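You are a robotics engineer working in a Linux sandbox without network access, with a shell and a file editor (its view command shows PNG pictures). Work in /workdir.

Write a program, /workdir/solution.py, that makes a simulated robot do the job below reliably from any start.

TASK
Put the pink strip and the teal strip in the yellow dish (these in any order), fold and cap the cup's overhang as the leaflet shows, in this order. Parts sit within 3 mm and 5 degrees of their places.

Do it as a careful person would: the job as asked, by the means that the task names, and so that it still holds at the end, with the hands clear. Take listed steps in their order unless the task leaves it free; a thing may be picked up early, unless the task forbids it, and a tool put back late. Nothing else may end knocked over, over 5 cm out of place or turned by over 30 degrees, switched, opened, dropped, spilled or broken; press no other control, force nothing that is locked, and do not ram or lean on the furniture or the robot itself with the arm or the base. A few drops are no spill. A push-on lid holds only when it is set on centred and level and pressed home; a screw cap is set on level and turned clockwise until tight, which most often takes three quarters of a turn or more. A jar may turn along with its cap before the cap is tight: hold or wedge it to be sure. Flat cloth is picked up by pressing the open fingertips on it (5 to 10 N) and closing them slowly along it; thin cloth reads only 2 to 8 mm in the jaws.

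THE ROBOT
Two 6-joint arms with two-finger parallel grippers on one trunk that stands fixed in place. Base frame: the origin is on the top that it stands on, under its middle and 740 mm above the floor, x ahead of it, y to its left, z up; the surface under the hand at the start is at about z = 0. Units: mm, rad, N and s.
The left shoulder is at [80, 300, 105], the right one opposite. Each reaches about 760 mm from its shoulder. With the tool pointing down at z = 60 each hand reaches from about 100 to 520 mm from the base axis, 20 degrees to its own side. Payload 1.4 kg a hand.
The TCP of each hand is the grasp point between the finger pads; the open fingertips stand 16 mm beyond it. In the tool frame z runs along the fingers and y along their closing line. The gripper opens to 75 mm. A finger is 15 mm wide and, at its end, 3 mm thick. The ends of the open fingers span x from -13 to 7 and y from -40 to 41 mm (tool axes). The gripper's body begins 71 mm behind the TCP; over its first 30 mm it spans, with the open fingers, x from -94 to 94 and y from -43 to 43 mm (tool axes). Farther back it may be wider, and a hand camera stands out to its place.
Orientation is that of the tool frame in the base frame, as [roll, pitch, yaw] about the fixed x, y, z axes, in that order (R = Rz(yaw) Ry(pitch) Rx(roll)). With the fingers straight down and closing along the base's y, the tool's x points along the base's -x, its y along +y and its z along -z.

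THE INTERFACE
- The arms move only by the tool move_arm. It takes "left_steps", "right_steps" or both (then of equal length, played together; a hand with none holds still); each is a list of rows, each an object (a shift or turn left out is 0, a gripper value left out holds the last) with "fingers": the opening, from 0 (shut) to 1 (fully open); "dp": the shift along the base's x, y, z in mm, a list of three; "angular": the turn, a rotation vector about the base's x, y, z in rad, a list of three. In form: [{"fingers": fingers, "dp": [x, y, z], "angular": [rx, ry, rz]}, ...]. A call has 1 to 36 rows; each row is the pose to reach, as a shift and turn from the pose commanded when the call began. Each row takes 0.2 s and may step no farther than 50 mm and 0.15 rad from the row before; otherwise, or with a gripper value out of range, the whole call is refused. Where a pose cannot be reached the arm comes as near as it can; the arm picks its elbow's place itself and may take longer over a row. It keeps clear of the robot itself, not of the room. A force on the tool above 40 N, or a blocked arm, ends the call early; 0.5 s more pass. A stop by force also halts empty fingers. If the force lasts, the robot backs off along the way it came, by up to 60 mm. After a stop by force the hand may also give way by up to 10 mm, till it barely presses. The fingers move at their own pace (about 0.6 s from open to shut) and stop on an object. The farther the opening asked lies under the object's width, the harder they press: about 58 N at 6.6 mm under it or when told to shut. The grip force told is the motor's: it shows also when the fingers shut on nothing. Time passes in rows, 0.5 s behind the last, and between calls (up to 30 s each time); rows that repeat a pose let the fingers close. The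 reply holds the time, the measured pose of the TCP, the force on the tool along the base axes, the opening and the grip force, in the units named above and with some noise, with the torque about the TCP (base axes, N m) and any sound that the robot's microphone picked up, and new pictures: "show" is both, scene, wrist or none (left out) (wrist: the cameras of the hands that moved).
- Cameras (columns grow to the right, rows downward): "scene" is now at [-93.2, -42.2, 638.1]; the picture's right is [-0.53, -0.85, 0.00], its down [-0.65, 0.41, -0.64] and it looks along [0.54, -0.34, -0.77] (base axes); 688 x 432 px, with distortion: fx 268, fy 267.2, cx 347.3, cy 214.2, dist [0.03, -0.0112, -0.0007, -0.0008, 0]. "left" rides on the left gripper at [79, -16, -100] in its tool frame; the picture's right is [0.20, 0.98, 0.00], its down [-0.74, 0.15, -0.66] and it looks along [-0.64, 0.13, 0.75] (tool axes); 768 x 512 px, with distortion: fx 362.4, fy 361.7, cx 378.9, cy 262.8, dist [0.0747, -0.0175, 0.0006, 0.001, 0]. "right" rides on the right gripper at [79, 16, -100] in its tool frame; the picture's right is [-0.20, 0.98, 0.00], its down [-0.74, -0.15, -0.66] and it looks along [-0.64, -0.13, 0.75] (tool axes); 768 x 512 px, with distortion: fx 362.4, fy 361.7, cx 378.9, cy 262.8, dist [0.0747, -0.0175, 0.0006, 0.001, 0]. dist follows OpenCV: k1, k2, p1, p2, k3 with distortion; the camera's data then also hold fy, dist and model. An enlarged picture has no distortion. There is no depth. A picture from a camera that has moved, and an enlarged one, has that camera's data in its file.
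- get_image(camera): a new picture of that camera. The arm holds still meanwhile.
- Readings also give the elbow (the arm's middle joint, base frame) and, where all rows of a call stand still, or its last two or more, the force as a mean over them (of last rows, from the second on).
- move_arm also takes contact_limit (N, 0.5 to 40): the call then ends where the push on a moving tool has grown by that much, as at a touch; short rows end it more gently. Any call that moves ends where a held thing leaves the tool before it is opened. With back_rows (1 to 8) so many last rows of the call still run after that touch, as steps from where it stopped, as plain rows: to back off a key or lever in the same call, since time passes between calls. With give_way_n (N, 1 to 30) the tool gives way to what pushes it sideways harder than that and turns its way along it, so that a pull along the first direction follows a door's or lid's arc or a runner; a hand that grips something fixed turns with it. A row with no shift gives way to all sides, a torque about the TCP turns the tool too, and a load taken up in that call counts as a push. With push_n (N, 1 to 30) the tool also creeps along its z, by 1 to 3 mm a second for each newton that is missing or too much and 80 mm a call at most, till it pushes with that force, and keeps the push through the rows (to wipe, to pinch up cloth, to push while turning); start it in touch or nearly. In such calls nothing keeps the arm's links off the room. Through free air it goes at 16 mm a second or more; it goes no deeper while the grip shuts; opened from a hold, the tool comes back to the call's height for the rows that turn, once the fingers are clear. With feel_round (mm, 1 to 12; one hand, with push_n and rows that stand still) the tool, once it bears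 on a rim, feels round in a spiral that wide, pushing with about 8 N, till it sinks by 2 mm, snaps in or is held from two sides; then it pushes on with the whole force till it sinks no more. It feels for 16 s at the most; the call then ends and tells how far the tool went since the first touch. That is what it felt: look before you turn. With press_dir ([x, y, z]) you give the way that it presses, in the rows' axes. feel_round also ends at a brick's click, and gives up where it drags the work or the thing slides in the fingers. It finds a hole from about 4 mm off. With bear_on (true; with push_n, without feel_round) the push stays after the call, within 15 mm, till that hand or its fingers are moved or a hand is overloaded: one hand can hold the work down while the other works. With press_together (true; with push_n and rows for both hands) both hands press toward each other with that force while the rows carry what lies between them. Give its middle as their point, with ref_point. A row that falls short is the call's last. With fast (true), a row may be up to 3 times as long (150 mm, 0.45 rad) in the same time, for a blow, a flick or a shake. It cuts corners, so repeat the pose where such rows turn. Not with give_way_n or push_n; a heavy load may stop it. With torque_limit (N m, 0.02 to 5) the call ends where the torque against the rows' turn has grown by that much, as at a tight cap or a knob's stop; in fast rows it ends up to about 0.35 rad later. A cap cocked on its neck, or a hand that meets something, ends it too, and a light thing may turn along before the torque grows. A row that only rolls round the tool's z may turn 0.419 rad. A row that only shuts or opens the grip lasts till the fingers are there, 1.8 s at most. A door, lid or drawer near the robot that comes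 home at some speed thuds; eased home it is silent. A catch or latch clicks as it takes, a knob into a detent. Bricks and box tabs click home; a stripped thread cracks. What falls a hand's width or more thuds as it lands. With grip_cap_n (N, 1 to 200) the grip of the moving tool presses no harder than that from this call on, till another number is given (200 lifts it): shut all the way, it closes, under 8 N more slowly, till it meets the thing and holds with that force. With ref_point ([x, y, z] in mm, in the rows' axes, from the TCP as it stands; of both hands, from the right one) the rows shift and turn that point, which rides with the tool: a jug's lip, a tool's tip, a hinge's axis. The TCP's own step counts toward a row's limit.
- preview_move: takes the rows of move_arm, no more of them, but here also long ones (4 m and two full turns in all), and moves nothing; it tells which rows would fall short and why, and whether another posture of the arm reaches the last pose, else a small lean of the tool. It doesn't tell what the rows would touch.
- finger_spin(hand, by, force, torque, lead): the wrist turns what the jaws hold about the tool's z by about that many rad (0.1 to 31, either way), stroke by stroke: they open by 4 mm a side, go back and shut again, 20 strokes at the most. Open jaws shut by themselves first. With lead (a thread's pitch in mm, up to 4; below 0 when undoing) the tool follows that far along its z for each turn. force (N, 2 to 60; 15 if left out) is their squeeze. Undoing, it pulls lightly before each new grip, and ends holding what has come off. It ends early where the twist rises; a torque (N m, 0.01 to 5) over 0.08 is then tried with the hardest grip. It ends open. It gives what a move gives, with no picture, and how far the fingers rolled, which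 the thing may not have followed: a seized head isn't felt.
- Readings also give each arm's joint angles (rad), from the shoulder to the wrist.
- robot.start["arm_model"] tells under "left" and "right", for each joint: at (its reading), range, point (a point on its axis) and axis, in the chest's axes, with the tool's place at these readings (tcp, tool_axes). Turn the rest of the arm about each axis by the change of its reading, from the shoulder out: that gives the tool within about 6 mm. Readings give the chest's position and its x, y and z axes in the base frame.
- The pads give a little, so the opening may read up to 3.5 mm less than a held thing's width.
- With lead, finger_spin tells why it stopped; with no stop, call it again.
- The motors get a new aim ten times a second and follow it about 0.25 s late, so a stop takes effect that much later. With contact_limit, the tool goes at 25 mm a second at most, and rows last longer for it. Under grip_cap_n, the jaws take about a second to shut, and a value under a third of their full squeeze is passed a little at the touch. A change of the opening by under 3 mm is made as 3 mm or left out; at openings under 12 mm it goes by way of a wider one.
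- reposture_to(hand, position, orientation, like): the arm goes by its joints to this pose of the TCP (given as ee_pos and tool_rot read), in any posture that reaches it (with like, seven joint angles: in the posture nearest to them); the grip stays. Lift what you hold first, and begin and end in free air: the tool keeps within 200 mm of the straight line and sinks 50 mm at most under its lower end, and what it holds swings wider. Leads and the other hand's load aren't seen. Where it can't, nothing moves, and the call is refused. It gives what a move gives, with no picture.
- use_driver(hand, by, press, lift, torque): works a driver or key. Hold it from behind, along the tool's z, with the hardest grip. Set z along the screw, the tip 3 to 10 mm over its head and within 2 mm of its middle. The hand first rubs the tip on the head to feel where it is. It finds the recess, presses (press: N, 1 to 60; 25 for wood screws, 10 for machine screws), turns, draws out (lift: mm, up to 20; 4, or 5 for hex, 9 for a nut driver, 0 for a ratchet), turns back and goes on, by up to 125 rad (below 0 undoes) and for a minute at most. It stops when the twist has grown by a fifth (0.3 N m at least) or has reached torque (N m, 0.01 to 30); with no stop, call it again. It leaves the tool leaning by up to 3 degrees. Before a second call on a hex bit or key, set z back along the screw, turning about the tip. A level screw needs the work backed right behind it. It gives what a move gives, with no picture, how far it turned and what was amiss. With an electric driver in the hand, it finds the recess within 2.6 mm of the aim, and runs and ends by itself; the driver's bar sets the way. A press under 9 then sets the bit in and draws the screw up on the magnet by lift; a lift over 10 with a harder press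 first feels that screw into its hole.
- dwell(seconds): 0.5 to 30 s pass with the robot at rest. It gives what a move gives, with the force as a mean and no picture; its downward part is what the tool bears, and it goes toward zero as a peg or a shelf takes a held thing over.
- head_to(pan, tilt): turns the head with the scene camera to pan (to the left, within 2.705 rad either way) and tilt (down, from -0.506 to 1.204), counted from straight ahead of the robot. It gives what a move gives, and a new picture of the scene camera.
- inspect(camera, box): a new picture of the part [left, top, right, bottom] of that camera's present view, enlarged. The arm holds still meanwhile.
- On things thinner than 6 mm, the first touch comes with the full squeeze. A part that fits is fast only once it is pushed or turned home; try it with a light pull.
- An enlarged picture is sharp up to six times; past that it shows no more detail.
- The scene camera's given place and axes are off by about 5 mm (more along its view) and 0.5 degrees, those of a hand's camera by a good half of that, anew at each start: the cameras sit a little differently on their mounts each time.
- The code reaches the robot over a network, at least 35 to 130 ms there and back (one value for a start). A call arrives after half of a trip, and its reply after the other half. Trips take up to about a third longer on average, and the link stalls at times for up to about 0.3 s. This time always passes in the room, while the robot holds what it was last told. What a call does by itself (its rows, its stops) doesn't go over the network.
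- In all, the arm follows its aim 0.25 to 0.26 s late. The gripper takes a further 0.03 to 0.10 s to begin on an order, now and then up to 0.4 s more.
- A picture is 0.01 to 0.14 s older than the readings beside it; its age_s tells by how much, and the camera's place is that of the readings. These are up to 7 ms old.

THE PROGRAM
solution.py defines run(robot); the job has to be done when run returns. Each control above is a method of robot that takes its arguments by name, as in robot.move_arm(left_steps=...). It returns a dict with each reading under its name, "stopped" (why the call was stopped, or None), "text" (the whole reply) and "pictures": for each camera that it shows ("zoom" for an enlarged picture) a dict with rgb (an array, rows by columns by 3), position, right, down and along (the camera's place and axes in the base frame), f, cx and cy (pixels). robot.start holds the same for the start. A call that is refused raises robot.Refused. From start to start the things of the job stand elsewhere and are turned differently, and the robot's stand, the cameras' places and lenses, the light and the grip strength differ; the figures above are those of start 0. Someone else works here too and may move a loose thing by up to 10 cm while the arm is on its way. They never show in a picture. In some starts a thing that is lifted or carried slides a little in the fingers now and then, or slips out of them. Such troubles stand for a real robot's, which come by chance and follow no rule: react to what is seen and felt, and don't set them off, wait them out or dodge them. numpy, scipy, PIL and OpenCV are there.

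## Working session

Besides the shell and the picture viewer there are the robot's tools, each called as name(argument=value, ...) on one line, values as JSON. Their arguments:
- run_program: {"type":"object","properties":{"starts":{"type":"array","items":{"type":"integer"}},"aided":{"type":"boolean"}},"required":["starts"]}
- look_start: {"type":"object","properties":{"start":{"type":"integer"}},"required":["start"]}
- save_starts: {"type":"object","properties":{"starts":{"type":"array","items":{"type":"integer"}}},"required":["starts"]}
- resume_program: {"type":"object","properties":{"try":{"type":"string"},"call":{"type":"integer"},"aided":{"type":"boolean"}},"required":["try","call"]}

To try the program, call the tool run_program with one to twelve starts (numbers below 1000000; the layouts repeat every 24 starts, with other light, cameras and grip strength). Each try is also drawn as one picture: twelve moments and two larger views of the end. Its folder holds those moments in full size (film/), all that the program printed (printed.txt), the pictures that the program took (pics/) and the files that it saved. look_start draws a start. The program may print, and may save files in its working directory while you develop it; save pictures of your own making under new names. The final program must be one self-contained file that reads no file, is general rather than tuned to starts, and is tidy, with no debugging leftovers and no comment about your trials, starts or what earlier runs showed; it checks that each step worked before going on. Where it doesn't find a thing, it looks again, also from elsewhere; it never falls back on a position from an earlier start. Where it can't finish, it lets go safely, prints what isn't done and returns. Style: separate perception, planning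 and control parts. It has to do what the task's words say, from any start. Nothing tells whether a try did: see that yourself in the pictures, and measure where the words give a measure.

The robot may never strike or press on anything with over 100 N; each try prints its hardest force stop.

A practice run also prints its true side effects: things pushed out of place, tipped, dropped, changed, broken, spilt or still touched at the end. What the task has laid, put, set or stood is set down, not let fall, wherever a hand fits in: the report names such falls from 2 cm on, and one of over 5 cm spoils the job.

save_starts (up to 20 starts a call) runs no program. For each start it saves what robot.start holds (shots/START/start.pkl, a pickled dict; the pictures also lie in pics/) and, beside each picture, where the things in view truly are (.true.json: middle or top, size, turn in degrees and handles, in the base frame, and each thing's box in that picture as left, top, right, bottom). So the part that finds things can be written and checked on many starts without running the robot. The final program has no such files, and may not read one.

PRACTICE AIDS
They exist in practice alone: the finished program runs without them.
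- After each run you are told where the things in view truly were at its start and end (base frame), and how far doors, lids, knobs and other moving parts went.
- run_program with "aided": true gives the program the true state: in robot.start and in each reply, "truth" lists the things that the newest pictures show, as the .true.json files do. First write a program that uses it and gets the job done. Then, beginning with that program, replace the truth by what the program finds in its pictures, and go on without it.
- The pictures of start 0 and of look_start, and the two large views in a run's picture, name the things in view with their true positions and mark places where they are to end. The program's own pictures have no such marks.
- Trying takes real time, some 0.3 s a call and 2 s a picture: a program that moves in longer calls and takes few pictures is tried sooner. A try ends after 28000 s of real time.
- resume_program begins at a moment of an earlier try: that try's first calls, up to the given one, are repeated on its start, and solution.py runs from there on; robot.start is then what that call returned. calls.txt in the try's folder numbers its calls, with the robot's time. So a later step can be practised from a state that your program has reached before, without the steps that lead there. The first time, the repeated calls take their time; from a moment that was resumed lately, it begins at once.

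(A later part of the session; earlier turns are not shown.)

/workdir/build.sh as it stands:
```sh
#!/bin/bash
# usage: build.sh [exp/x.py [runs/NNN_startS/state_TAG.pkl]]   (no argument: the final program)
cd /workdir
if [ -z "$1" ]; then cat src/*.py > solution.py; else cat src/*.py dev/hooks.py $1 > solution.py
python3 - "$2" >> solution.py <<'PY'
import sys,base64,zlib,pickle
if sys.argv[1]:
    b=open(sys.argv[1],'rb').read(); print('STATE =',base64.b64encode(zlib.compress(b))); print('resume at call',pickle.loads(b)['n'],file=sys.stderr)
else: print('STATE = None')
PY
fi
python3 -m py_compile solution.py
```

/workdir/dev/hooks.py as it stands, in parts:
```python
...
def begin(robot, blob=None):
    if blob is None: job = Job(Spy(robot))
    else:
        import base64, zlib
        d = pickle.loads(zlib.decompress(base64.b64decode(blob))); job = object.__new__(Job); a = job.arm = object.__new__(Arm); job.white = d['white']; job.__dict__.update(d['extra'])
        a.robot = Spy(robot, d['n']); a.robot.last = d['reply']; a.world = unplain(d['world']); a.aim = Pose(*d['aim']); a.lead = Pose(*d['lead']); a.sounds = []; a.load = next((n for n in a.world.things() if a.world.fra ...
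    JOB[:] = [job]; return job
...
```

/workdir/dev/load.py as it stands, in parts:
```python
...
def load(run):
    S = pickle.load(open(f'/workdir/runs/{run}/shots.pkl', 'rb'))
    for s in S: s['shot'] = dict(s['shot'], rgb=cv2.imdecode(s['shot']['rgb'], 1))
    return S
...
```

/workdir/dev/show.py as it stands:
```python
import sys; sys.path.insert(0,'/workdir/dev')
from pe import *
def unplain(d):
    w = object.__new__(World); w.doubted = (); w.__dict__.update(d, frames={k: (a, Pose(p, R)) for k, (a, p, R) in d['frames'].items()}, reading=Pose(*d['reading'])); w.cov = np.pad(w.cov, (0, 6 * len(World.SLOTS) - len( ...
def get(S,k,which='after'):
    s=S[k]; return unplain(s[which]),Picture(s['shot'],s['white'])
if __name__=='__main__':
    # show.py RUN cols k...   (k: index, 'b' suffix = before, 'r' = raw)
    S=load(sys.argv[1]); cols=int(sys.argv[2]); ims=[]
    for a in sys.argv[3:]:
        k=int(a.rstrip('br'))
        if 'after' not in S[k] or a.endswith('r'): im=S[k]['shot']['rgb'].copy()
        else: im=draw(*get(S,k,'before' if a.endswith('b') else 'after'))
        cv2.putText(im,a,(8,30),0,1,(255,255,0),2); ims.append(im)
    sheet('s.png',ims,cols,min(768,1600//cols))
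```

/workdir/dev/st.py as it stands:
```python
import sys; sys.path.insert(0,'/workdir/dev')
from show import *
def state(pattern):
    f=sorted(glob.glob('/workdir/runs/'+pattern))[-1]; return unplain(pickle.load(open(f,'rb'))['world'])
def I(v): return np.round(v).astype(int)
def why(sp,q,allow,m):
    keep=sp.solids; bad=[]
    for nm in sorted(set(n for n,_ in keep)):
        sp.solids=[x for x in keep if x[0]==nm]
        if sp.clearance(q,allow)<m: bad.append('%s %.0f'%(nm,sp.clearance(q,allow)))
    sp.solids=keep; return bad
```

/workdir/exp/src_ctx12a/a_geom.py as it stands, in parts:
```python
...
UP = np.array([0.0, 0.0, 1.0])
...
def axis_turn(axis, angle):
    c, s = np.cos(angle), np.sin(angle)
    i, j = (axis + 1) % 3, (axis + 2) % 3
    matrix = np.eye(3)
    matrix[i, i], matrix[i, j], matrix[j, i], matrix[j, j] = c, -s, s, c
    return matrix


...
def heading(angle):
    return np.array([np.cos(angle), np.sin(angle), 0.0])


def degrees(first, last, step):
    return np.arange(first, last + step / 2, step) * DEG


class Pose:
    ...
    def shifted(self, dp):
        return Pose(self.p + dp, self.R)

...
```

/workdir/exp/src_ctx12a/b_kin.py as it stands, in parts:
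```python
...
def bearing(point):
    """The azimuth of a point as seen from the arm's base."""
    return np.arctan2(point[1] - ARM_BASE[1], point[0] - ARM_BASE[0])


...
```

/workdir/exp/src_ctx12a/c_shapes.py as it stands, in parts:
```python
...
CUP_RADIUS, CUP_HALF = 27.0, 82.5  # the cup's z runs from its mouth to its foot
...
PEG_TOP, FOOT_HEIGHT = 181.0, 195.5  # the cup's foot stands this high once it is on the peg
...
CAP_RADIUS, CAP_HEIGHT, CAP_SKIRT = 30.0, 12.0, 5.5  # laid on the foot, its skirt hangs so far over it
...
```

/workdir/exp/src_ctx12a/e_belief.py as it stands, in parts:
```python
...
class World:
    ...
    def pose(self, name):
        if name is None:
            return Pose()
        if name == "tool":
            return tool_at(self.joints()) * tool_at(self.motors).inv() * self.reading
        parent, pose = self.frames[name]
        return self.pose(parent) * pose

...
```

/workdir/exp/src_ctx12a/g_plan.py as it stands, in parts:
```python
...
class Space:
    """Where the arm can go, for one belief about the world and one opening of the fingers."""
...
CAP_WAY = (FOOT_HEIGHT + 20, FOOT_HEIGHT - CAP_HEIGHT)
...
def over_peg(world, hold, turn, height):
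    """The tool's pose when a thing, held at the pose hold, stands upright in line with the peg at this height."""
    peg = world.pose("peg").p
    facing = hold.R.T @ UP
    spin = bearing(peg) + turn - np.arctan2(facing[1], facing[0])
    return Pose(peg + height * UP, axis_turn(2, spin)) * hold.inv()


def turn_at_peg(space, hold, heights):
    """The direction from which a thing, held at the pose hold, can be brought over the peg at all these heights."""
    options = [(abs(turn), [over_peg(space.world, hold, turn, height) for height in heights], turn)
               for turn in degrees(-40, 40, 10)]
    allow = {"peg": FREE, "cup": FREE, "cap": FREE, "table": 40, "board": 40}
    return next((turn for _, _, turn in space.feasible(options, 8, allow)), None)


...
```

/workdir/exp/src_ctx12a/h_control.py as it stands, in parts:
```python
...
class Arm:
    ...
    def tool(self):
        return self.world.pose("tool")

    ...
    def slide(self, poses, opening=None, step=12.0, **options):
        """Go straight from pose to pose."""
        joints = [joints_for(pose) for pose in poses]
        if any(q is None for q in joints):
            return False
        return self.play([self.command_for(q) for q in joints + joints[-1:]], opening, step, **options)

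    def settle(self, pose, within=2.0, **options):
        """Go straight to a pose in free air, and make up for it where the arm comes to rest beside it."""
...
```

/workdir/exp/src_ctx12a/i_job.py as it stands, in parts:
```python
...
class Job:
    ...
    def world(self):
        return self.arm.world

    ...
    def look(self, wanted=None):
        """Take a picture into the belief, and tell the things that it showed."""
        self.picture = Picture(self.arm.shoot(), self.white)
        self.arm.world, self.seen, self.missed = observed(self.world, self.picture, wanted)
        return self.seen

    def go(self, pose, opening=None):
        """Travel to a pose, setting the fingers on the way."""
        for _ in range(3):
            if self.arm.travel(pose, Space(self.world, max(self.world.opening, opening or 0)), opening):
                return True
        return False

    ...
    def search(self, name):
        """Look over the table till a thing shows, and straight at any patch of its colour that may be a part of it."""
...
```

View /workdir/view/s.png

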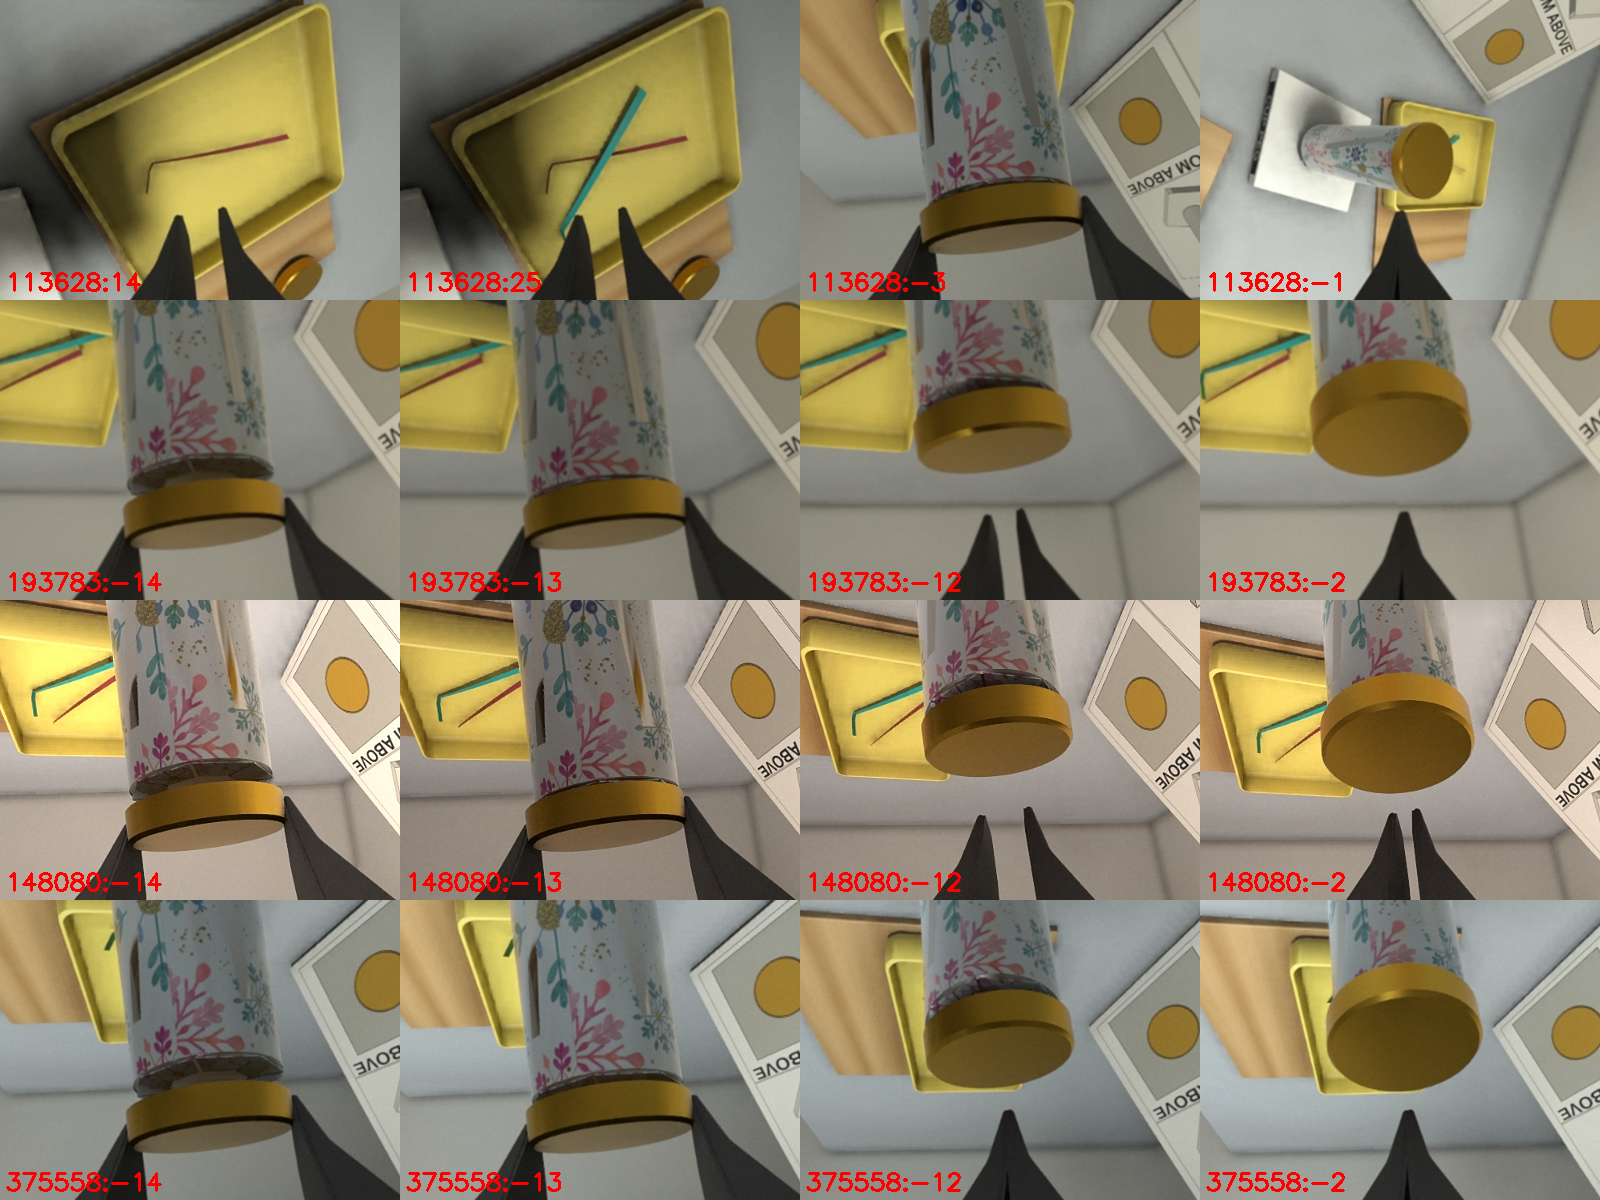

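```bash
cd /workdir && export PYTHONPATH=$PYTHONPATH:dev && cat > exp/t_capbias.py <<'E'
from st import *
import os,re
runs=[os.path.basename(d) for d in sorted(glob.glob('/workdir/runs/0*')) if os.path.exists(d+'/shots.pkl') and re.match('04[6-9]|05[0149]|06[23]',os.path.basename(d))]
for run in runs:
    L=open(f'/workdir/runs/{run}/log.txt').read().split('\n'); S=load(run)
    for i,l in enumerate(L):
        if '> press_cap' in l:
            j=max(k for k in range(i) if re.match(r'\s+pic ',L[k])); n=int(L[j].split()[1]); a=unplain(S[n]['after'])
            if 'cup' not in a.frames: continue
            foot=a.pose('cup')(CUP_HALF*UP); R=axis_turn(2,bearing(foot)); d=R.T@(a.pose('cap').p-foot); tilt=np.degrees(R.T@a.pose('cap').R[:,2])[:2]
            p=np.array(re.search(r'p \[(.*?)\]',L[j+1]).group(1).split(),float); mv=R.T@(p-a.pose('tool').p)
            F=re.search(r'F \[(.*?)\]',L[j+1]).group(1)
            nxt='\n'.join(L[i:i+12]); res='RESEAT' if 'put_cap False' in nxt and 'snap' not in nxt else 'ok'
            b=unplain(S[n+1]['after']); c=R.T@(b.pose('cap').p-b.pose('cup')(CUP_HALF*UP)); ct=np.degrees(R.T@b.pose('cap').R[:,2])[:2]
            print(run.ljust(16),'look',d,'tilt',tilt,'move',mv,'end',d+mv,'| then',c,ct,res)
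E
python exp/t_capbias.py
```

```text
046_start104     look [1.  0.5 9. ] tilt [-0.2 -0.4] move [ 6.3 -1.4 -4.6] end [ 7.3 -0.9  4.4] | then [ 5.1  0.4 -0.2] [13.2 -4.2] RESEAT
046_start104     look [-1.   0.4  7.3] tilt [ 0.3 -0. ] move [ 5.  -0.9 -8.6] end [ 3.9 -0.5 -1.3] | then [-0.8  1.6 -4.5] [-0.2 -0.4] ok
046_start105     look [-0.3 -0.9  6.5] tilt [0.3 0.6] move [ -2.8   3.2 -12.4] end [-3.1  2.4 -5.9] | then [ 2.1 -0.1 -2.9] [ 8.2 -1.2] RESEAT
046_start105     look [-0.1  0.7  6.8] tilt [ 0.5 -0. ] move [ -4.2   0.5 -16.9] end [ -4.3   1.2 -10.1] | then [ 1.  -0.1 -5.9] [-0.4 -0.4] ok
046_start107     look [ 0.1 -0.1  6.8] tilt [ 0.6 -0.4] move [ 4.7  4.2 -9.1] end [ 4.8  4.1 -2.3] | then [ 0.7 -0.  -5.4] [-0.3 -0.3] ok
046_start109     look [-0.8 -0.1  6.5] tilt [0.3 0.1] move [ -3.5   6.3 -15.3] end [-4.3  6.3 -8.8] | then [ 0.  -0.4 -5.5] [-0.1 -0.3] ok
046_start111     look [-1.6  0.1  6.9] tilt [ 0.6 -0.2] move [11.1  2.1 -5.2] end [9.5 2.2 1.7] | then [ 0.3  0.3 -5.2] [-0.4 -0.1] ok
046_start115     look [ 1.  -0.3  6. ] tilt [-0.3 -0.1] move [ -1.6   1.2 -12.2] end [-0.6  0.9 -6.2] | then [ 0.5 -0.2 -5.6] [-0.3 -0.5] ok
046_start99      look [0.9 1.2 8. ] tilt [0.1 0.1] move [-11.4  -2.2 -22.4] end [-10.5  -1.  -14.4] | then [-0.4  0.2 -4.9] [-0.5 -0.6] ok
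047_start120     look [0.3 0.2 3.4] tilt [ 0.2 -0.2] move [ 4.8 10.4 -4.5] end [ 5.1 10.6 -1. ] | then [ 0.8 -0.3 -6. ] [-0.1 -0.2] ok
047_start121     look [-0.5  0.2  2.9] tilt [ 0.1 -0.1] move [-2.   3.3 -9.6] end [-2.4  3.5 -6.7] | then [ 0.2  0.  -5.7] [-0.3 -0.1] ok
047_start122     look [1.  0.6 3.2] tilt [ 0.1 -0.1] move [ 7.4 -1.8 -1.7] end [ 8.4 -1.3  1.5] | then [-0.2  0.5 -5.5] [-0.4 -0.1] ok
047_start125     look [0.5 0.7 2.6] tilt [-0.2  0. ] move [ 2.1  0.7 -7.8] end [ 2.5  1.4 -5.3] | then [-0.5  0.4 -4.6] [-0.5 -0.4] ok
047_start126     look [ 0.5 -0.3  4.4] tilt [0.2 0.5] move [20.8 -3.3 13.7] end [21.3 -3.5 18.2] | then [4.1 0.6 0.1] [10.8  0.2] RESEAT
047_start126     look [-0.3 -0.3  3.9] tilt [0.1 0.3] move [16.5 -3.8  8.1] end [16.2 -4.2 12. ] | then [ 0.6 -0.2 -4. ] [-0.4 -0.1] ok
047_start127     look [ 0.9 -0.3  4.9] tilt [-0.   0.2] move [ 5.9 -3.  -6.7] end [ 6.7 -3.3 -1.8] | then [ 0.3 -0.2 -5.5] [0.3 0.1] ok
047_start132     look [ 0.6 -0.3  3.7] tilt [-0.4 -0.3] move [-0.2  6.8 -9.3] end [ 0.3  6.4 -5.6] | then [ 1.  -1.6 -6.2] [-0.6  0.6] ok
047_start137     look [-0.7 -0.3  3.4] tilt [0.3 0.2] move [ 6.7 -4.6 -0.7] end [ 6.  -4.8  2.7] | then [-0.1 -0.8 -6.7] [-0.5  0.2] ok
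048_start10      look [-0.6  0.3  3.6] tilt [-0.  -0.4] move [ 2.6  1.9 -5.6] end [ 2.   2.3 -1.9] | then [ 0.1  0.2 -5.6] [ 0.1 -0.3] ok
048_start12      look [-1.   0.1  3.3] tilt [ 0.2 -0.3] move [ 2.4  3.5 -8.8] end [ 1.5  3.6 -5.4] | then [ 0.5  0.2 -5.5] [-0.4  0.4] ok
048_start16      look [-0.2  0.4  2.8] tilt [ 0.3 -0.2] move [ -6.7   0.2 -14.2] end [ -6.9   0.6 -11.5] | then [ 0.5  0.2 -6.3] [-0.4  0.1] ok
048_start21      look [-0.5  0.2  3.5] tilt [ 0.2 -0.1] move [ 2.6 -5.  -7.1] end [ 2.1 -4.8 -3.7] | then [-0.7 -0.6 -4.6] [-0.3 -0.4] ok
048_start23      look [-0.4  0.3  3.1] tilt [ 0.2 -0.1] move [ 2.2 -4.5 -6.9] end [ 1.7 -4.2 -3.8] | then [ 0.1 -0.2 -4.9] [-0.2 -0.5] ok
048_start4       look [-0.9  0.1  4.1] tilt [ 0.1 -0.1] move [  1.5  -1.6 -11.5] end [ 0.6 -1.5 -7.3] | then [-0.  -0.7 -5. ] [-0.6 -0.3] ok
049_start124     look [-0.7  0.2  2.8] tilt [ 0.5 -0.1] move [ 0.8 -0.3 -9.6] end [ 0.  -0.1 -6.8] | then [ 0.2  0.3 -6.2] [-0.1 -0.1] ok
049_start126     look [ 0.2 -0.1  3.9] tilt [-0.1 -0.1] move [19.7 -1.9 13.2] end [19.9 -2.  17. ] | then [ 0.2  0.3 -3.1] [ 8.6 -2.3] RESEAT
049_start126     look [ 0.9 -0.2 -2.9] tilt [10.4 -0.7] move [12.3 -1.1 15.7] end [13.2 -1.3 12.8] | then [-1.9  1.  -7. ] [-0.2  0.7] ok
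049_start138     look [ 0.6 -0.7  4.4] tilt [ 0. -0.] move [ -7.8   3.9 -16.8] end [ -7.1   3.2 -12.4] | then [ 0.6 -0.3 -5.9] [-0.1 -0.4] ok
049_start14      look [-0.4 -0.   3.8] tilt [ 0.3 -0.1] move [ 1.9  4.4 -8.1] end [ 1.5  4.4 -4.3] | then [-0.  -0.1 -3.8] [-0.5 -0.2] ok
049_start22      look [-0.2  0.3  2.6] tilt [ 0.2 -0.1] move [-2.7 -1.1 -8.3] end [-2.9 -0.8 -5.7] | then [ 0.4 -0.2 -6.1] [-0.5 -0.5] ok
050_start14      look [-0.2 -0.1  4.5] tilt [ 0.  -0.2] move [ 2.2  5.4 -9.6] end [ 1.9  5.3 -5. ] | then [-0.2  0.1 -4.9] [-0.6 -0.2] ok
050_start17      look [-1.   0.6  3. ] tilt [0.2 0.2] move [ 8.5 -6.8  0.4] end [ 7.5 -6.2  3.4] | then [ 0.2  0.7 -6.3] [-0.5  0.2] ok
050_start2       look [0.3 0.4 3.5] tilt [ 0.2 -0.3] move [ 4.8 -1.6 -4. ] end [ 5.  -1.1 -0.4] | then [-1.6 -0.5 -6.7] [-0.4  0.4] ok
050_start5       look [ 1.3 -0.1  3.8] tilt [-0.1  0. ] move [-0.5  1.3 -8. ] end [ 0.7  1.2 -4.2] | then [ 0.7 -0.3 -5.5] [-0.4 -0.3] ok
050_start6       look [0.4 0.3 4.1] tilt [ 0.1 -0. ] move [17.5 -3.   8.4] end [17.9 -2.7 12.5] | then [ 1.3  0.1 -6.4] [-0.5  0.2] ok
051_start15      look [ 0.4 -0.1  3.1] tilt [0.2 0. ] move [ 8.7 -0.9 -0.4] end [ 9.  -1.1  2.7] | then [-1.1  0.3 -3.7] [-0.5 -0.2] ok
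051_start19      look [-0.6 -0.6  3.7] tilt [0.1 0. ] move [  1.    3.7 -10. ] end [ 0.4  3.  -6.4] | then [ 0.8 -0.2 -6.1] [-0.3 -0.1] ok
051_start21      look [-0.2 -0.4  4. ] tilt [-0.1 -0. ] move [ 2.2 -4.6 -7.6] end [ 2.1 -4.9 -3.6] | then [ 1.2  0.1 -3.8] [-0.4 -0.6] ok
051_start7       look [0.2 0.1 2.6] tilt [ 0.2 -0.1] move [ 5.2 -3.4 -4.2] end [ 5.4 -3.3 -1.6] | then [ 0.4 -0.  -5.7] [ 0.1 -0.1] ok
054_start327560  look [-1.2  1.3  3.6] tilt [0.5 0.2] move [ 7.4 -3.6 -5.5] end [ 6.1 -2.3 -1.9] | then [-0.2  1.  -5.1] [-0.2 -0.3] ok
054_start652085  look [-0.4 -0.5  3.4] tilt [0.3 0. ] move [ 1.8  1.9 -9.3] end [ 1.4  1.4 -5.8] | then [ 0.  -0.9 -5.2] [-0.5 -0.2] ok
059_start2404    look [-0.1  0.2  3.4] tilt [0.2 0.2] move [  0.9  -0.4 -10.2] end [ 0.9 -0.3 -6.8] | then [ 0.8 -0.2 -5.9] [-0.1 -0.1] ok
059_start2408    look [-0.   1.1  3.8] tilt [-0. -0.] move [ 4.5 -1.  -4.8] end [ 4.5  0.1 -1. ] | then [-0.8  0.  -5.4] [ 0.1 -0.3] ok
059_start2411    look [-1.4  0.2  3.9] tilt [0.3 0. ] move [ 6.4  3.2 -5.5] end [ 5.   3.4 -1.7] | then [-0.2 -0.3 -5.2] [0. 0.] ok
059_start2417    look [-0.1  0.8  3.3] tilt [ 0.3 -0.2] move [ 6.5 -6.5  2.5] end [ 6.4 -5.8  5.8] | then [ 1.1 -0.3 -6.9] [-0.4 -0.1] ok
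062_start375558  look [0.2 0.6 4. ] tilt [-0.1 -0.1] move [18.6 -2.7  9. ] end [18.8 -2.  13. ] | then [ 2.2 -0.1 -4.9] [-0.3 -0.1] ok
062_start530350  look [ 1.6 -0.   4. ] tilt [-0.  0.] move [-5.6  1.4 -4.7] end [-4.   1.3 -0.8] | then [ 0.6 -1.1 -6.2] [-0.6 -0.4] ok
063_start530350  look [1.3 0.2 3.9] tilt [ 0.  -0.1] move [-5.2  2.1 -9.7] end [-4.   2.3 -5.8] | then [ 1.2 -0.4 -5.7] [-0.5 -0.7] ok
```

```bash
cd /workdir && export PYTHONPATH=$PYTHONPATH:dev && sed -i 's|mv=R.T@(p-a.pose(.tool.).p)|mv=R.T@(p-a.reading.p)|' exp/t_capbias.py && python exp/t_capbias.py | sed 's/tilt.*move/move/' | cut -c1-140 | grep -v '^046' 
```

```text
047_start120     look [0.3 0.2 3.4] move [-0.  -0.3 -8.8] end [ 0.3 -0.1 -5.4] | then [ 0.8 -0.3 -6. ] [-0.1 -0.2] ok
047_start121     look [-0.5  0.2  2.9] move [ 0.1 -0.4 -8.5] end [-0.4 -0.2 -5.6] | then [ 0.2  0.  -5.7] [-0.3 -0.1] ok
047_start122     look [1.  0.6 3.2] move [ 1.2 -0.5 -5.9] end [ 2.2  0.  -2.7] | then [-0.2  0.5 -5.5] [-0.4 -0.1] ok
047_start125     look [0.5 0.7 2.6] move [-1.1 -0.6 -7.4] end [-0.7  0.1 -4.8] | then [-0.5  0.4 -4.6] [-0.5 -0.4] ok
047_start126     look [ 0.5 -0.3  4.4] move [ 4.  -0.4 -1.4] end [ 4.5 -0.7  3. ] | then [4.1 0.6 0.1] [10.8  0.2] RESEAT
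047_start126     look [-0.3 -0.3  3.9] move [ 0.1  0.4 -7.7] end [-0.2  0.  -3.8] | then [ 0.6 -0.2 -4. ] [-0.4 -0.1] ok
047_start127     look [ 0.9 -0.3  4.9] move [ -0.2   0.4 -10.6] end [ 0.7  0.1 -5.7] | then [ 0.3 -0.2 -5.5] [0.3 0.1] ok
047_start132     look [ 0.6 -0.3  3.7] move [ 0.3  0.5 -8.7] end [ 0.9  0.2 -5. ] | then [ 1.  -1.6 -6.2] [-0.6  0.6] ok
047_start137     look [-0.7 -0.3  3.4] move [-0.1  0.1 -9.2] end [-0.7 -0.1 -5.8] | then [-0.1 -0.8 -6.7] [-0.5  0.2] ok
048_start10      look [-0.6  0.3  3.6] move [ 1.1  0.1 -8.2] end [ 0.5  0.4 -4.6] | then [ 0.1  0.2 -5.6] [ 0.1 -0.3] ok
048_start12      look [-1.   0.1  3.3] move [ 0.6  0.6 -8.2] end [-0.3  0.7 -4.9] | then [ 0.5  0.2 -5.5] [-0.4  0.4] ok
048_start16      look [-0.2  0.4  2.8] move [ 0.4  0.5 -8.7] end [ 0.2  0.9 -5.9] | then [ 0.5  0.2 -6.3] [-0.4  0.1] ok
048_start21      look [-0.5  0.2  3.5] move [ 0.9 -0.4 -8.4] end [ 0.4 -0.2 -4.9] | then [-0.7 -0.6 -4.6] [-0.3 -0.4] ok
048_start23      look [-0.4  0.3  3.1] move [ 0.5 -0.7 -8.4] end [ 0.1 -0.4 -5.3] | then [ 0.1 -0.2 -4.9] [-0.2 -0.5] ok
048_start4       look [-0.9  0.1  4.1] move [ 0.8  0.2 -9.5] end [-0.1  0.3 -5.4] | then [-0.  -0.7 -5. ] [-0.6 -0.3] ok
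049_start124     look [-0.7  0.2  2.8] move [ 1.1 -0.7 -8.8] end [ 0.4 -0.5 -6. ] | then [ 0.2  0.3 -6.2] [-0.1 -0.1] ok
049_start126     look [ 0.2 -0.1  3.9] move [ 0.4 -0.7 -5.9] end [ 0.6 -0.8 -2. ] | then [ 0.2  0.3 -3.1] [ 8.6 -2.3] RESEAT
049_start126     look [ 0.9 -0.2 -2.9] move [-6.8  0.3 -3.6] end [-5.9  0.1 -6.5] | then [-1.9  1.  -7. ] [-0.2  0.7] ok
049_start138     look [ 0.6 -0.7  4.4] move [ 0.2 -0.2 -9.4] end [ 0.8 -0.8 -5. ] | then [ 0.6 -0.3 -5.9] [-0.1 -0.4] ok
049_start14      look [-0.4 -0.   3.8] move [ 0.4  0.2 -7.4] end [ 0.   0.2 -3.6] | then [-0.  -0.1 -3.8] [-0.5 -0.2] ok
049_start22      look [-0.2  0.3  2.6] move [ 0.7 -1.  -8.5] end [ 0.5 -0.6 -5.9] | then [ 0.4 -0.2 -6.1] [-0.5 -0.5] ok
050_start14      look [-0.2 -0.1  4.5] move [ 0.   0.  -9.8] end [-0.2 -0.1 -5.3] | then [-0.2  0.1 -4.9] [-0.6 -0.2] ok
050_start17      look [-1.   0.6  3. ] move [-0.1 -1.3 -8.5] end [-1.1 -0.7 -5.5] | then [ 0.2  0.7 -6.3] [-0.5  0.2] ok
050_start2       look [0.3 0.4 3.5] move [-0.3 -0.8 -9.2] end [ 0.  -0.3 -5.7] | then [-1.6 -0.5 -6.7] [-0.4  0.4] ok
050_start5       look [ 1.3 -0.1  3.8] move [-1.5 -0.7 -8.5] end [-0.2 -0.7 -4.7] | then [ 0.7 -0.3 -5.5] [-0.4 -0.3] ok
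050_start6       look [0.4 0.3 4.1] move [-0.1 -0.4 -9.8] end [ 0.3 -0.1 -5.7] | then [ 1.3  0.1 -6.4] [-0.5  0.2] ok
051_start15      look [ 0.4 -0.1  3.1] move [ 0.3  0.3 -8.3] end [ 0.7  0.2 -5.2] | then [-1.1  0.3 -3.7] [-0.5 -0.2] ok
051_start19      look [-0.6 -0.6  3.7] move [ 0.7  0.2 -9. ] end [ 0.1 -0.4 -5.3] | then [ 0.8 -0.2 -6.1] [-0.3 -0.1] ok
051_start21      look [-0.2 -0.4  4. ] move [ 1.1  0.6 -7.7] end [ 0.9  0.2 -3.7] | then [ 1.2  0.1 -3.8] [-0.4 -0.6] ok
051_start7       look [0.2 0.1 2.6] move [ 0.2 -0.7 -8.6] end [ 0.4 -0.6 -6. ] | then [ 0.4 -0.  -5.7] [ 0.1 -0.1] ok
054_start327560  look [-1.2  1.3  3.6] move [ 0.9 -0.9 -9. ] end [-0.4  0.4 -5.4] | then [-0.2  1.  -5.1] [-0.2 -0.3] ok
054_start652085  look [-0.4 -0.5  3.4] move [ 0.2 -1.1 -8.9] end [-0.2 -1.6 -5.5] | then [ 0.  -0.9 -5.2] [-0.5 -0.2] ok
059_start2404    look [-0.1  0.2  3.4] move [ 0.7  0.1 -9.2] end [ 0.7  0.3 -5.8] | then [ 0.8 -0.2 -5.9] [-0.1 -0.1] ok
059_start2408    look [-0.   1.1  3.8] move [ 0.3 -1.1 -9.8] end [ 0.3 -0.1 -6. ] | then [-0.8  0.  -5.4] [ 0.1 -0.3] ok
059_start2411    look [-1.4  0.2  3.9] move [ 1.2 -0.7 -9.6] end [-0.1 -0.5 -5.7] | then [-0.2 -0.3 -5.2] [0. 0.] ok
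059_start2417    look [-0.1  0.8  3.3] move [ 1.4 -0.8 -8.2] end [ 1.3 -0.1 -4.9] | then [ 1.1 -0.3 -6.9] [-0.4 -0.1] ok
062_start375558  look [0.2 0.6 4. ] move [ 0.6 -1.1 -8.3] end [ 0.8 -0.4 -4.3] | then [ 2.2 -0.1 -4.9] [-0.3 -0.1] ok
062_start530350  look [ 1.6 -0.   4. ] move [ 1.1 -0.9 -5.4] end [ 2.7 -1.  -1.4] | then [ 0.6 -1.1 -6.2] [-0.6 -0.4] ok
063_start530350  look [1.3 0.2 3.9] move [-0.2  0.8 -9.1] end [ 1.1  1.  -5.2] | then [ 1.2 -0.4 -5.7] [-0.5 -0.7] ok
```

```bash
cd /workdir && ls runs/062_start375558/state_put_cap* runs/054_start327560/state_put_cap* runs/051_start19/state_put_cap* && cat > exp/capwin.py <<'E'
@guarded
def run(robot):
    job = begin(robot, STATE); self = job; name = 'cap'
    turn = turn_at_peg(Space(self.world, self.world.opening), self.world.frames[name][1], CAP_WAY)
    for dx in (-1, 1, -2, 2, -3, 3, -4, 4):
        def at(height):
            aside = (self.world.pose("cup")(CUP_HALF * UP) - self.world.pose("peg").p) * [1, 1, 0] + dx * heading(bearing(self.world.pose("cup").p))
            return over_peg(self.world, self.world.frames[name][1], turn, FOOT_HEIGHT + height).shifted(aside)
        self.go(at(20)); self.look()
        for height in (9, 4):
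            self.arm.settle(at(height), 1.3, step=4); self.look()
        self.arm.sounds = []
        def rel():
            foot = self.world.pose('cup')(CUP_HALF * UP); R = axis_turn(2, bearing(foot))
            return np.round(R.T @ (self.world.pose('cap').p - foot), 1), np.round(np.degrees(R.T @ self.world.pose('cap').R[:, 2])[:2], 1)
        a = rel()
        self.arm.slide([at(-CAP_SKIRT - 1)], step=2); self.look()
        print(dx, 'before', a[0], 'after', *rel(), self.arm.sounds)
        if 'snap' in self.arm.sounds: break
        self.arm.slide([self.arm.tool.shifted(22 * UP)], step=4)
E
./build.sh exp/capwin.py runs/062_start530350/state_put_cap_cap_135.pkl
```

```text
runs/051_start19/state_put_cap_cap_161.pkl
runs/054_start327560/state_put_cap_cap_150.pkl
runs/062_start375558/state_put_cap_cap_135.pklresume at call 135
```

resume_program(try="062_start530350", call=135)

```text
start 530350: the program ran to its end; ended at 433 s after 89 calls; force stops 0; side effects: af cap is still touched; picture: runs/065_start530350/film.png
truly, at the start (base frame, mm): pink strip middle [228.0, -192.0, 84.0], turned -20.0 degrees; dish top [724.0, -127.0, 12.0], turned -13.0 degrees; teal strip middle [243.0, -164.0, 82.0], turned 173.0 degrees; purple cup peg middle [483.0, -107.0, 91.0], turned -4.0 degrees; slim cup middle [229.0, -179.0, 50.0], turned -104.0 degrees; gold foot cap middle [698.0, -280.0, 14.0], turned 135.0 degrees; leaflet middle [409.0, 116.0, 133.0], turned -9.0 degrees; wooden cup rest middle [234.0, -180.0, 23.0], turned -14.0 degrees; small pine board middle [714.0, -172.0, 4.0], turned -13.0 degrees; yellow dish middle [724.0, -127.0, 23.0], turned -13.0 degrees
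truly, at the end (base frame, mm): pink strip middle [722.0, -145.0, 15.0], turned -42.0 degrees; dish top [724.0, -127.0, 12.0], turned -13.0 degrees; teal strip middle [704.0, -123.0, 26.0], turned 121.0 degrees; purple cup peg middle [483.0, -107.0, 91.0], turned -4.0 degrees; slim cup middle [481.0, -107.0, 113.0], turned -71.0 degrees; gold foot cap middle [489.0, -101.0, 222.0], turned 156.0 degrees; second vinyl tab middle [483.0, -87.0, 196.0], turned to 90.0 degrees (shut 90.0, open 0.0); third vinyl tab middle [468.0, -92.0, 196.0], turned to 89.9 degrees (shut 90.0, open 0.0); first vinyl tab middle [497.0, -94.0, 196.0], turned to 89.9 degrees (shut 90.0, open 0.0); fourth vinyl tab middle [461.0, -106.0, 196.0], turned to 90.0 degrees (shut 90.0, open 0.0); eighth vinyl tab middle [502.0, -109.0, 196.0], turned to 90.0 degrees (shut 90.0, open 0.0); fifth vinyl tab middle [466.0, -121.0, 196.0], turned to 90.0 degrees (shut 90.0, open 0.0); seventh vinyl tab middle [495.0, -123.0, 196.0], turned to 89.8 degrees (shut 90.0, open 0.0); sixth vinyl tab middle [480.0, -128.0, 196.0], turned to 90.0 degrees (shut 90.0, open 0.0); leaflet middle [409.0, 116.0, 133.0], turned -9.0 degrees; yellow dish middle [724.0, -127.0, 23.0], turned -13.0 degrees
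truly, parts that move: fifth vinyl tab turns from 90 (shut) to 0 (open) degrees: 90 at the start, 90 to 90 on the way, 90 at the end; fourth vinyl tab turns from 90 (shut) to 0 (open) degrees: 90 at the start, 90 to 90 on the way, 90 at the end; sixth vinyl tab turns from 90 (shut) to 0 (open) degrees: 90 at the start, 89.7 to 90 on the way, 90 at the end; third vinyl tab turns from 90 (shut) to 0 (open) degrees: 90 at the start, 89.6 to 90 on the way, 89.9 at the end; seventh vinyl tab turns from 90 (shut) to 0 (open) degrees: 90 at the start, 89.4 to 90 on the way, 89.8 at the end; second vinyl tab turns from 90 (shut) to 0 (open) degrees: 90 at the start, 90 to 90 on the way, 90 at the end; eighth vinyl tab turns from 90 (shut) to 0 (open) degrees: 90 at the start, 90 to 90 on the way, 90 at the end; first vinyl tab turns from 90 (shut) to 0 (open) degrees: 90 at the start, 89.7 to 90 on the way, 89.9 at the end
-1 before [0.3 1.  4.8] after [2.1 0.3 0. ] [-1.4  0.1] []
1 before [ 1.9 -0.7  3.2] after [ 2.6 -1.  -2.5] [-0.9  0.4] []
-2 before [-1.8 -1.1  4.8] after [ 0.2 -0.5 -4.7] [-0.2  0.1] []
2 before [2.6 0.1 3.2] after [ 5.2 -1.2 -1.1] [ 8.  -0.7] []
-3 before [-1.3 -0.8  3.6] after [ 0.2 -0.4 -3.7] [-0.7 -0.2] []
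3 before [ 3.4 -0.4  5.2] after [9.3 0.2 1.4] [-1.6 -0. ] []
-4 before [-4.3 -0.2  3.6] after [ 0.  -1.1 -1. ] [-1.   0.1] []
4 before [ 4.3 -0.   4.5] after [9.9 0.4 1.9] [-2.2  0.2] []
```

```bash
cd /workdir && ./build.sh exp/capwin.py runs/054_start327560/state_put_cap_cap_150.pkl
```

```text
resume at call 150
```

resume_program(try="054_start327560", call=150)

```text
start 327560: the program ran to its end; ended at 479 s after 82 calls; force stops 0; side effects: af cap is still touched; picture: runs/066_start327560/film.png
truly, at the start (base frame, mm): pink strip middle [291.0, -223.0, 84.0], turned 8.0 degrees; dish top [773.0, -134.0, 12.0], turned -2.0 degrees; purple cup peg middle [526.0, -152.0, 91.0], turned -42.0 degrees; slim cup middle [285.0, -211.0, 50.0], turned -75.0 degrees; gold foot cap middle [804.0, -261.0, 14.0], turned -18.0 degrees; sixth vinyl tab middle [376.0, -211.0, 60.0], turned to -4.0 degrees (shut 90.0, open 0.0); fifth vinyl tab middle [372.0, -198.0, 73.0], turned to -4.0 degrees (shut 90.0, open 0.0); seventh vinyl tab middle [376.0, -211.0, 41.0], turned to -4.0 degrees (shut 90.0, open 0.0); fourth vinyl tab middle [367.0, -179.0, 73.0], turned to -4.0 degrees (shut 90.0, open 0.0); third vinyl tab middle [364.0, -166.0, 60.0], turned to -4.0 degrees (shut 90.0, open 0.0); leaflet middle [437.0, 141.0, 133.0], turned -3.0 degrees; wooden cup rest middle [290.0, -209.0, 23.0], turned 15.0 degrees; small pine board middle [771.0, -180.0, 4.0], turned -2.0 degrees; yellow dish middle [773.0, -134.0, 23.0], turned -2.0 degrees
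truly, at the end (base frame, mm): dish top [773.0, -134.0, 12.0], turned -2.0 degrees; teal strip middle [746.0, -134.0, 18.0], turned -50.0 degrees; purple cup peg middle [526.0, -152.0, 91.0], turned -42.0 degrees; slim cup middle [526.0, -152.0, 113.0], turned -65.0 degrees; gold foot cap middle [525.0, -151.0, 223.0], turned -4.0 degrees; fourth vinyl tab middle [506.0, -153.0, 196.0], turned to 90.0 degrees (shut 90.0, open 0.0); fifth vinyl tab middle [513.0, -167.0, 196.0], turned to 90.0 degrees (shut 90.0, open 0.0); third vinyl tab middle [511.0, -138.0, 196.0], turned to 90.0 degrees (shut 90.0, open 0.0); sixth vinyl tab middle [527.0, -172.0, 196.0], turned to 89.7 degrees (shut 90.0, open 0.0); second vinyl tab middle [525.0, -131.0, 196.0], turned to 90.0 degrees (shut 90.0, open 0.0); seventh vinyl tab middle [541.0, -165.0, 196.0], turned to 90.0 degrees (shut 90.0, open 0.0); first vinyl tab middle [540.0, -137.0, 196.0], turned to 90.0 degrees (shut 90.0, open 0.0); eighth vinyl tab middle [546.0, -151.0, 196.0], turned to 90.0 degrees (shut 90.0, open 0.0); leaflet middle [437.0, 141.0, 133.0], turned -3.0 degrees; wooden cup rest middle [290.0, -209.0, 23.0], turned 15.0 degrees; yellow dish middle [773.0, -134.0, 23.0], turned -2.0 degrees
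truly, parts that move: sixth vinyl tab turns from 90 (shut) to 0 (open) degrees: -4 at the start, -4 to 90 on the way, 89.7 at the end; fifth vinyl tab turns from 90 (shut) to 0 (open) degrees: -4 at the start, -4 to 90 on the way, 90 at the end; seventh vinyl tab turns from 90 (shut) to 0 (open) degrees: -4 at the start, -4 to 90 on the way, 90 at the end; fourth vinyl tab turns from 90 (shut) to 0 (open) degrees: -4 at the start, -4 to 90 on the way, 90 at the end; third vinyl tab turns from 90 (shut) to 0 (open) degrees: -4 at the start, -4 to 90 on the way, 90 at the end; second vinyl tab turns from 90 (shut) to 0 (open) degrees: 90 at the start, 90 to 90 on the way, 90 at the end; first vinyl tab turns from 90 (shut) to 0 (open) degrees: 90 at the start, 90 to 90 on the way, 90 at the end; eighth vinyl tab turns from 90 (shut) to 0 (open) degrees: 90 at the start, 90 to 90 on the way, 90 at the end
-1 before [-1.8  0.9  3.8] after [-0.7  0.7 -4.7] [-0.2  0.1] []
1 before [1.2 0.8 3.2] after [ 1.   0.2 -5.8] [0.1 0. ] []
-2 before [-2.5 -0.1  3.2] after [-0.1  0.1 -5.4] [-0.4  0.1] []
2 before [2.2 0.5 3.7] after [ 8.7 -0.4 -4.1] [ 8.9 -1.3] []
-3 before [-2.9  0.4  2.8] after [-2.6  0.4 -4.6] [-0.4  0.4] []
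3 before [ 3.  -0.2  3.5] after [ 3.3 -0.4 -6.4] [0.  0.2] []
-4 before [-4.4  0.   4. ] after [-3.7  0.5 -4.7] [0.1 0.2] []
4 before [3.7 0.2 3.7] after [ 3.8 -0.3 -5.4] [-0.2 -0. ] []
```

```bash
cd /workdir && ./build.sh exp/capwin.py runs/051_start19/state_put_cap_cap_161.pkl
```

```text
resume at call 161
```

resume_program(try="051_start19", call=161)

```text
start 19: the program ran to its end; ended at 496 s after 79 calls; force stops 0; side effects: af cap is still touched; picture: runs/067_start19/film.png
truly, at the start (base frame, mm): pink strip middle [267.0, -177.0, 84.0], turned -4.0 degrees; dish top [721.0, -108.0, 12.0], turned -14.0 degrees; teal strip middle [273.0, -145.0, 82.0], turned -171.0 degrees; purple cup peg middle [478.0, -124.0, 91.0], turned 175.0 degrees; slim cup middle [264.0, -164.0, 50.0], turned -87.0 degrees; gold foot cap middle [746.0, -239.0, 14.0], turned 7.0 degrees; sixth vinyl tab middle [352.0, -183.0, 60.0], turned to -4.0 degrees (shut 90.0, open 0.0); fifth vinyl tab middle [352.0, -169.0, 73.0], turned to -4.0 degrees (shut 90.0, open 0.0); leaflet middle [444.0, 157.0, 133.0], turned 16.0 degrees; fourth vinyl tab middle [351.0, -150.0, 73.0], turned to -4.0 degrees (shut 90.0, open 0.0); eighth vinyl tab middle [352.0, -169.0, 27.0], turned to -4.0 degrees (shut 90.0, open 0.0); first vinyl tab middle [351.0, -150.0, 27.0], turned to -4.0 degrees (shut 90.0, open 0.0); second vinyl tab middle [350.0, -136.0, 41.0], turned to -4.0 degrees (shut 90.0, open 0.0); wooden cup rest middle [269.0, -164.0, 23.0], turned 3.0 degrees; small pine board middle [710.0, -152.0, 4.0], turned -14.0 degrees; yellow dish middle [721.0, -108.0, 23.0], turned -14.0 degrees
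truly, at the end (base frame, mm): pink strip middle [716.0, -132.0, 15.0], turned -37.0 degrees; dish top [721.0, -108.0, 12.0], turned -14.0 degrees; teal strip middle [693.0, -107.0, 27.0], turned 131.0 degrees; purple cup peg middle [478.0, -124.0, 91.0], turned 175.0 degrees; slim cup middle [478.0, -125.0, 113.0], turned -68.0 degrees; gold foot cap middle [484.0, -121.0, 224.0], turned 21.0 degrees; fourth vinyl tab middle [458.0, -124.0, 196.0], turned to 90.0 degrees (shut 90.0, open 0.0); third vinyl tab middle [464.0, -110.0, 196.0], turned to 90.0 degrees (shut 90.0, open 0.0); fifth vinyl tab middle [464.0, -139.0, 196.0], turned to 90.0 degrees (shut 90.0, open 0.0); second vinyl tab middle [478.0, -104.0, 196.0], turned to 90.0 degrees (shut 90.0, open 0.0); sixth vinyl tab middle [478.0, -145.0, 196.0], turned to 90.0 degrees (shut 90.0, open 0.0); first vinyl tab middle [493.0, -110.0, 196.0], turned to 90.0 degrees (shut 90.0, open 0.0); seventh vinyl tab middle [492.0, -139.0, 196.0], turned to 89.7 degrees (shut 90.0, open 0.0); eighth vinyl tab middle [498.0, -125.0, 196.0], turned to 89.8 degrees (shut 90.0, open 0.0); leaflet middle [444.0, 157.0, 133.0], turned 16.0 degrees; wooden cup rest middle [269.0, -164.0, 23.0], turned 3.0 degrees
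truly, parts that move: sixth vinyl tab turns from 90 (shut) to 0 (open) degrees: -4 at the start, -4 to 90 on the way, 90 at the end; fifth vinyl tab turns from 90 (shut) to 0 (open) degrees: -4 at the start, -4 to 90 on the way, 90 at the end; fourth vinyl tab turns from 90 (shut) to 0 (open) degrees: -4 at the start, -4 to 90 on the way, 90 at the end; eighth vinyl tab turns from 90 (shut) to 0 (open) degrees: -4 at the start, -4 to 90 on the way, 89.8 at the end; first vinyl tab turns from 90 (shut) to 0 (open) degrees: -4 at the start, -4 to 90 on the way, 90 at the end; second vinyl tab turns from 90 (shut) to 0 (open) degrees: -4 at the start, -4 to 90 on the way, 90 at the end; seventh vinyl tab turns from 90 (shut) to 0 (open) degrees: 90 at the start, 89.7 to 90 on the way, 89.7 at the end; third vinyl tab turns from 90 (shut) to 0 (open) degrees: 90 at the start, 90 to 90 on the way, 90 at the end
-1 before [-1.1  0.1  4.3] after [ 1.  -0.  -5.3] [-0.4  0. ] []
1 before [ 0.4 -0.1  3.2] after [ 1.2 -0.1 -5.5] [-0.   0.1] []
-2 before [-2.9 -0.4  4.4] after [-0.  -0.2 -4.7] [-0.2 -0. ] []
2 before [ 2.5 -0.2  3.6] after [ 1.1 -0.1 -5.5] [0.1 0.1] []
-3 before [-3.4 -0.3  2.8] after [-0.5 -0.4 -2.6] [-0.8 -0.3] []
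3 before [ 3.2 -0.5  4.4] after [ 5.7 -1.7 -3.3] [ 9.3 -0.3] []
-4 before [-3.5  0.5  4.6] after [-0.8 -0.2 -0.2] [-1.1 -0.3] []
4 before [3.8 0.4 4.2] after [8.9 0.3 0.6] [-2.  -0.1] []
```

```bash
cd /workdir && ls && wc -l src/* && grep -n "CAP_WAY\|def put_cap" src/*.py
```

```text
__pycache__
build.sh
dev
exp
lg.sh
log.txt
mk.sh
pics
runs
shots
solution.py
src
start0
view
  124 src/a_geom.py
  106 src/b_kin.py
   91 src/c_shapes.py
  117 src/d_vision.py
  184 src/e_belief.py
  397 src/f_find.py
  344 src/g_plan.py
  149 src/h_control.py
  370 src/i_job.py
 1882 total
src/g_plan.py:145:CAP_WAY = (FOOT_HEIGHT + 20, FOOT_HEIGHT - CAP_HEIGHT)
src/g_plan.py:303:        if turn_at_peg(space, grasp.inv(), (CAP_WAY[0] + 20, CAP_WAY[1])) is not None:
src/i_job.py:314:    def put_cap(self, name):
src/i_job.py:315:        turn = turn_at_peg(Space(self.world, self.world.opening), self.world.frames[name][1], CAP_WAY)
```

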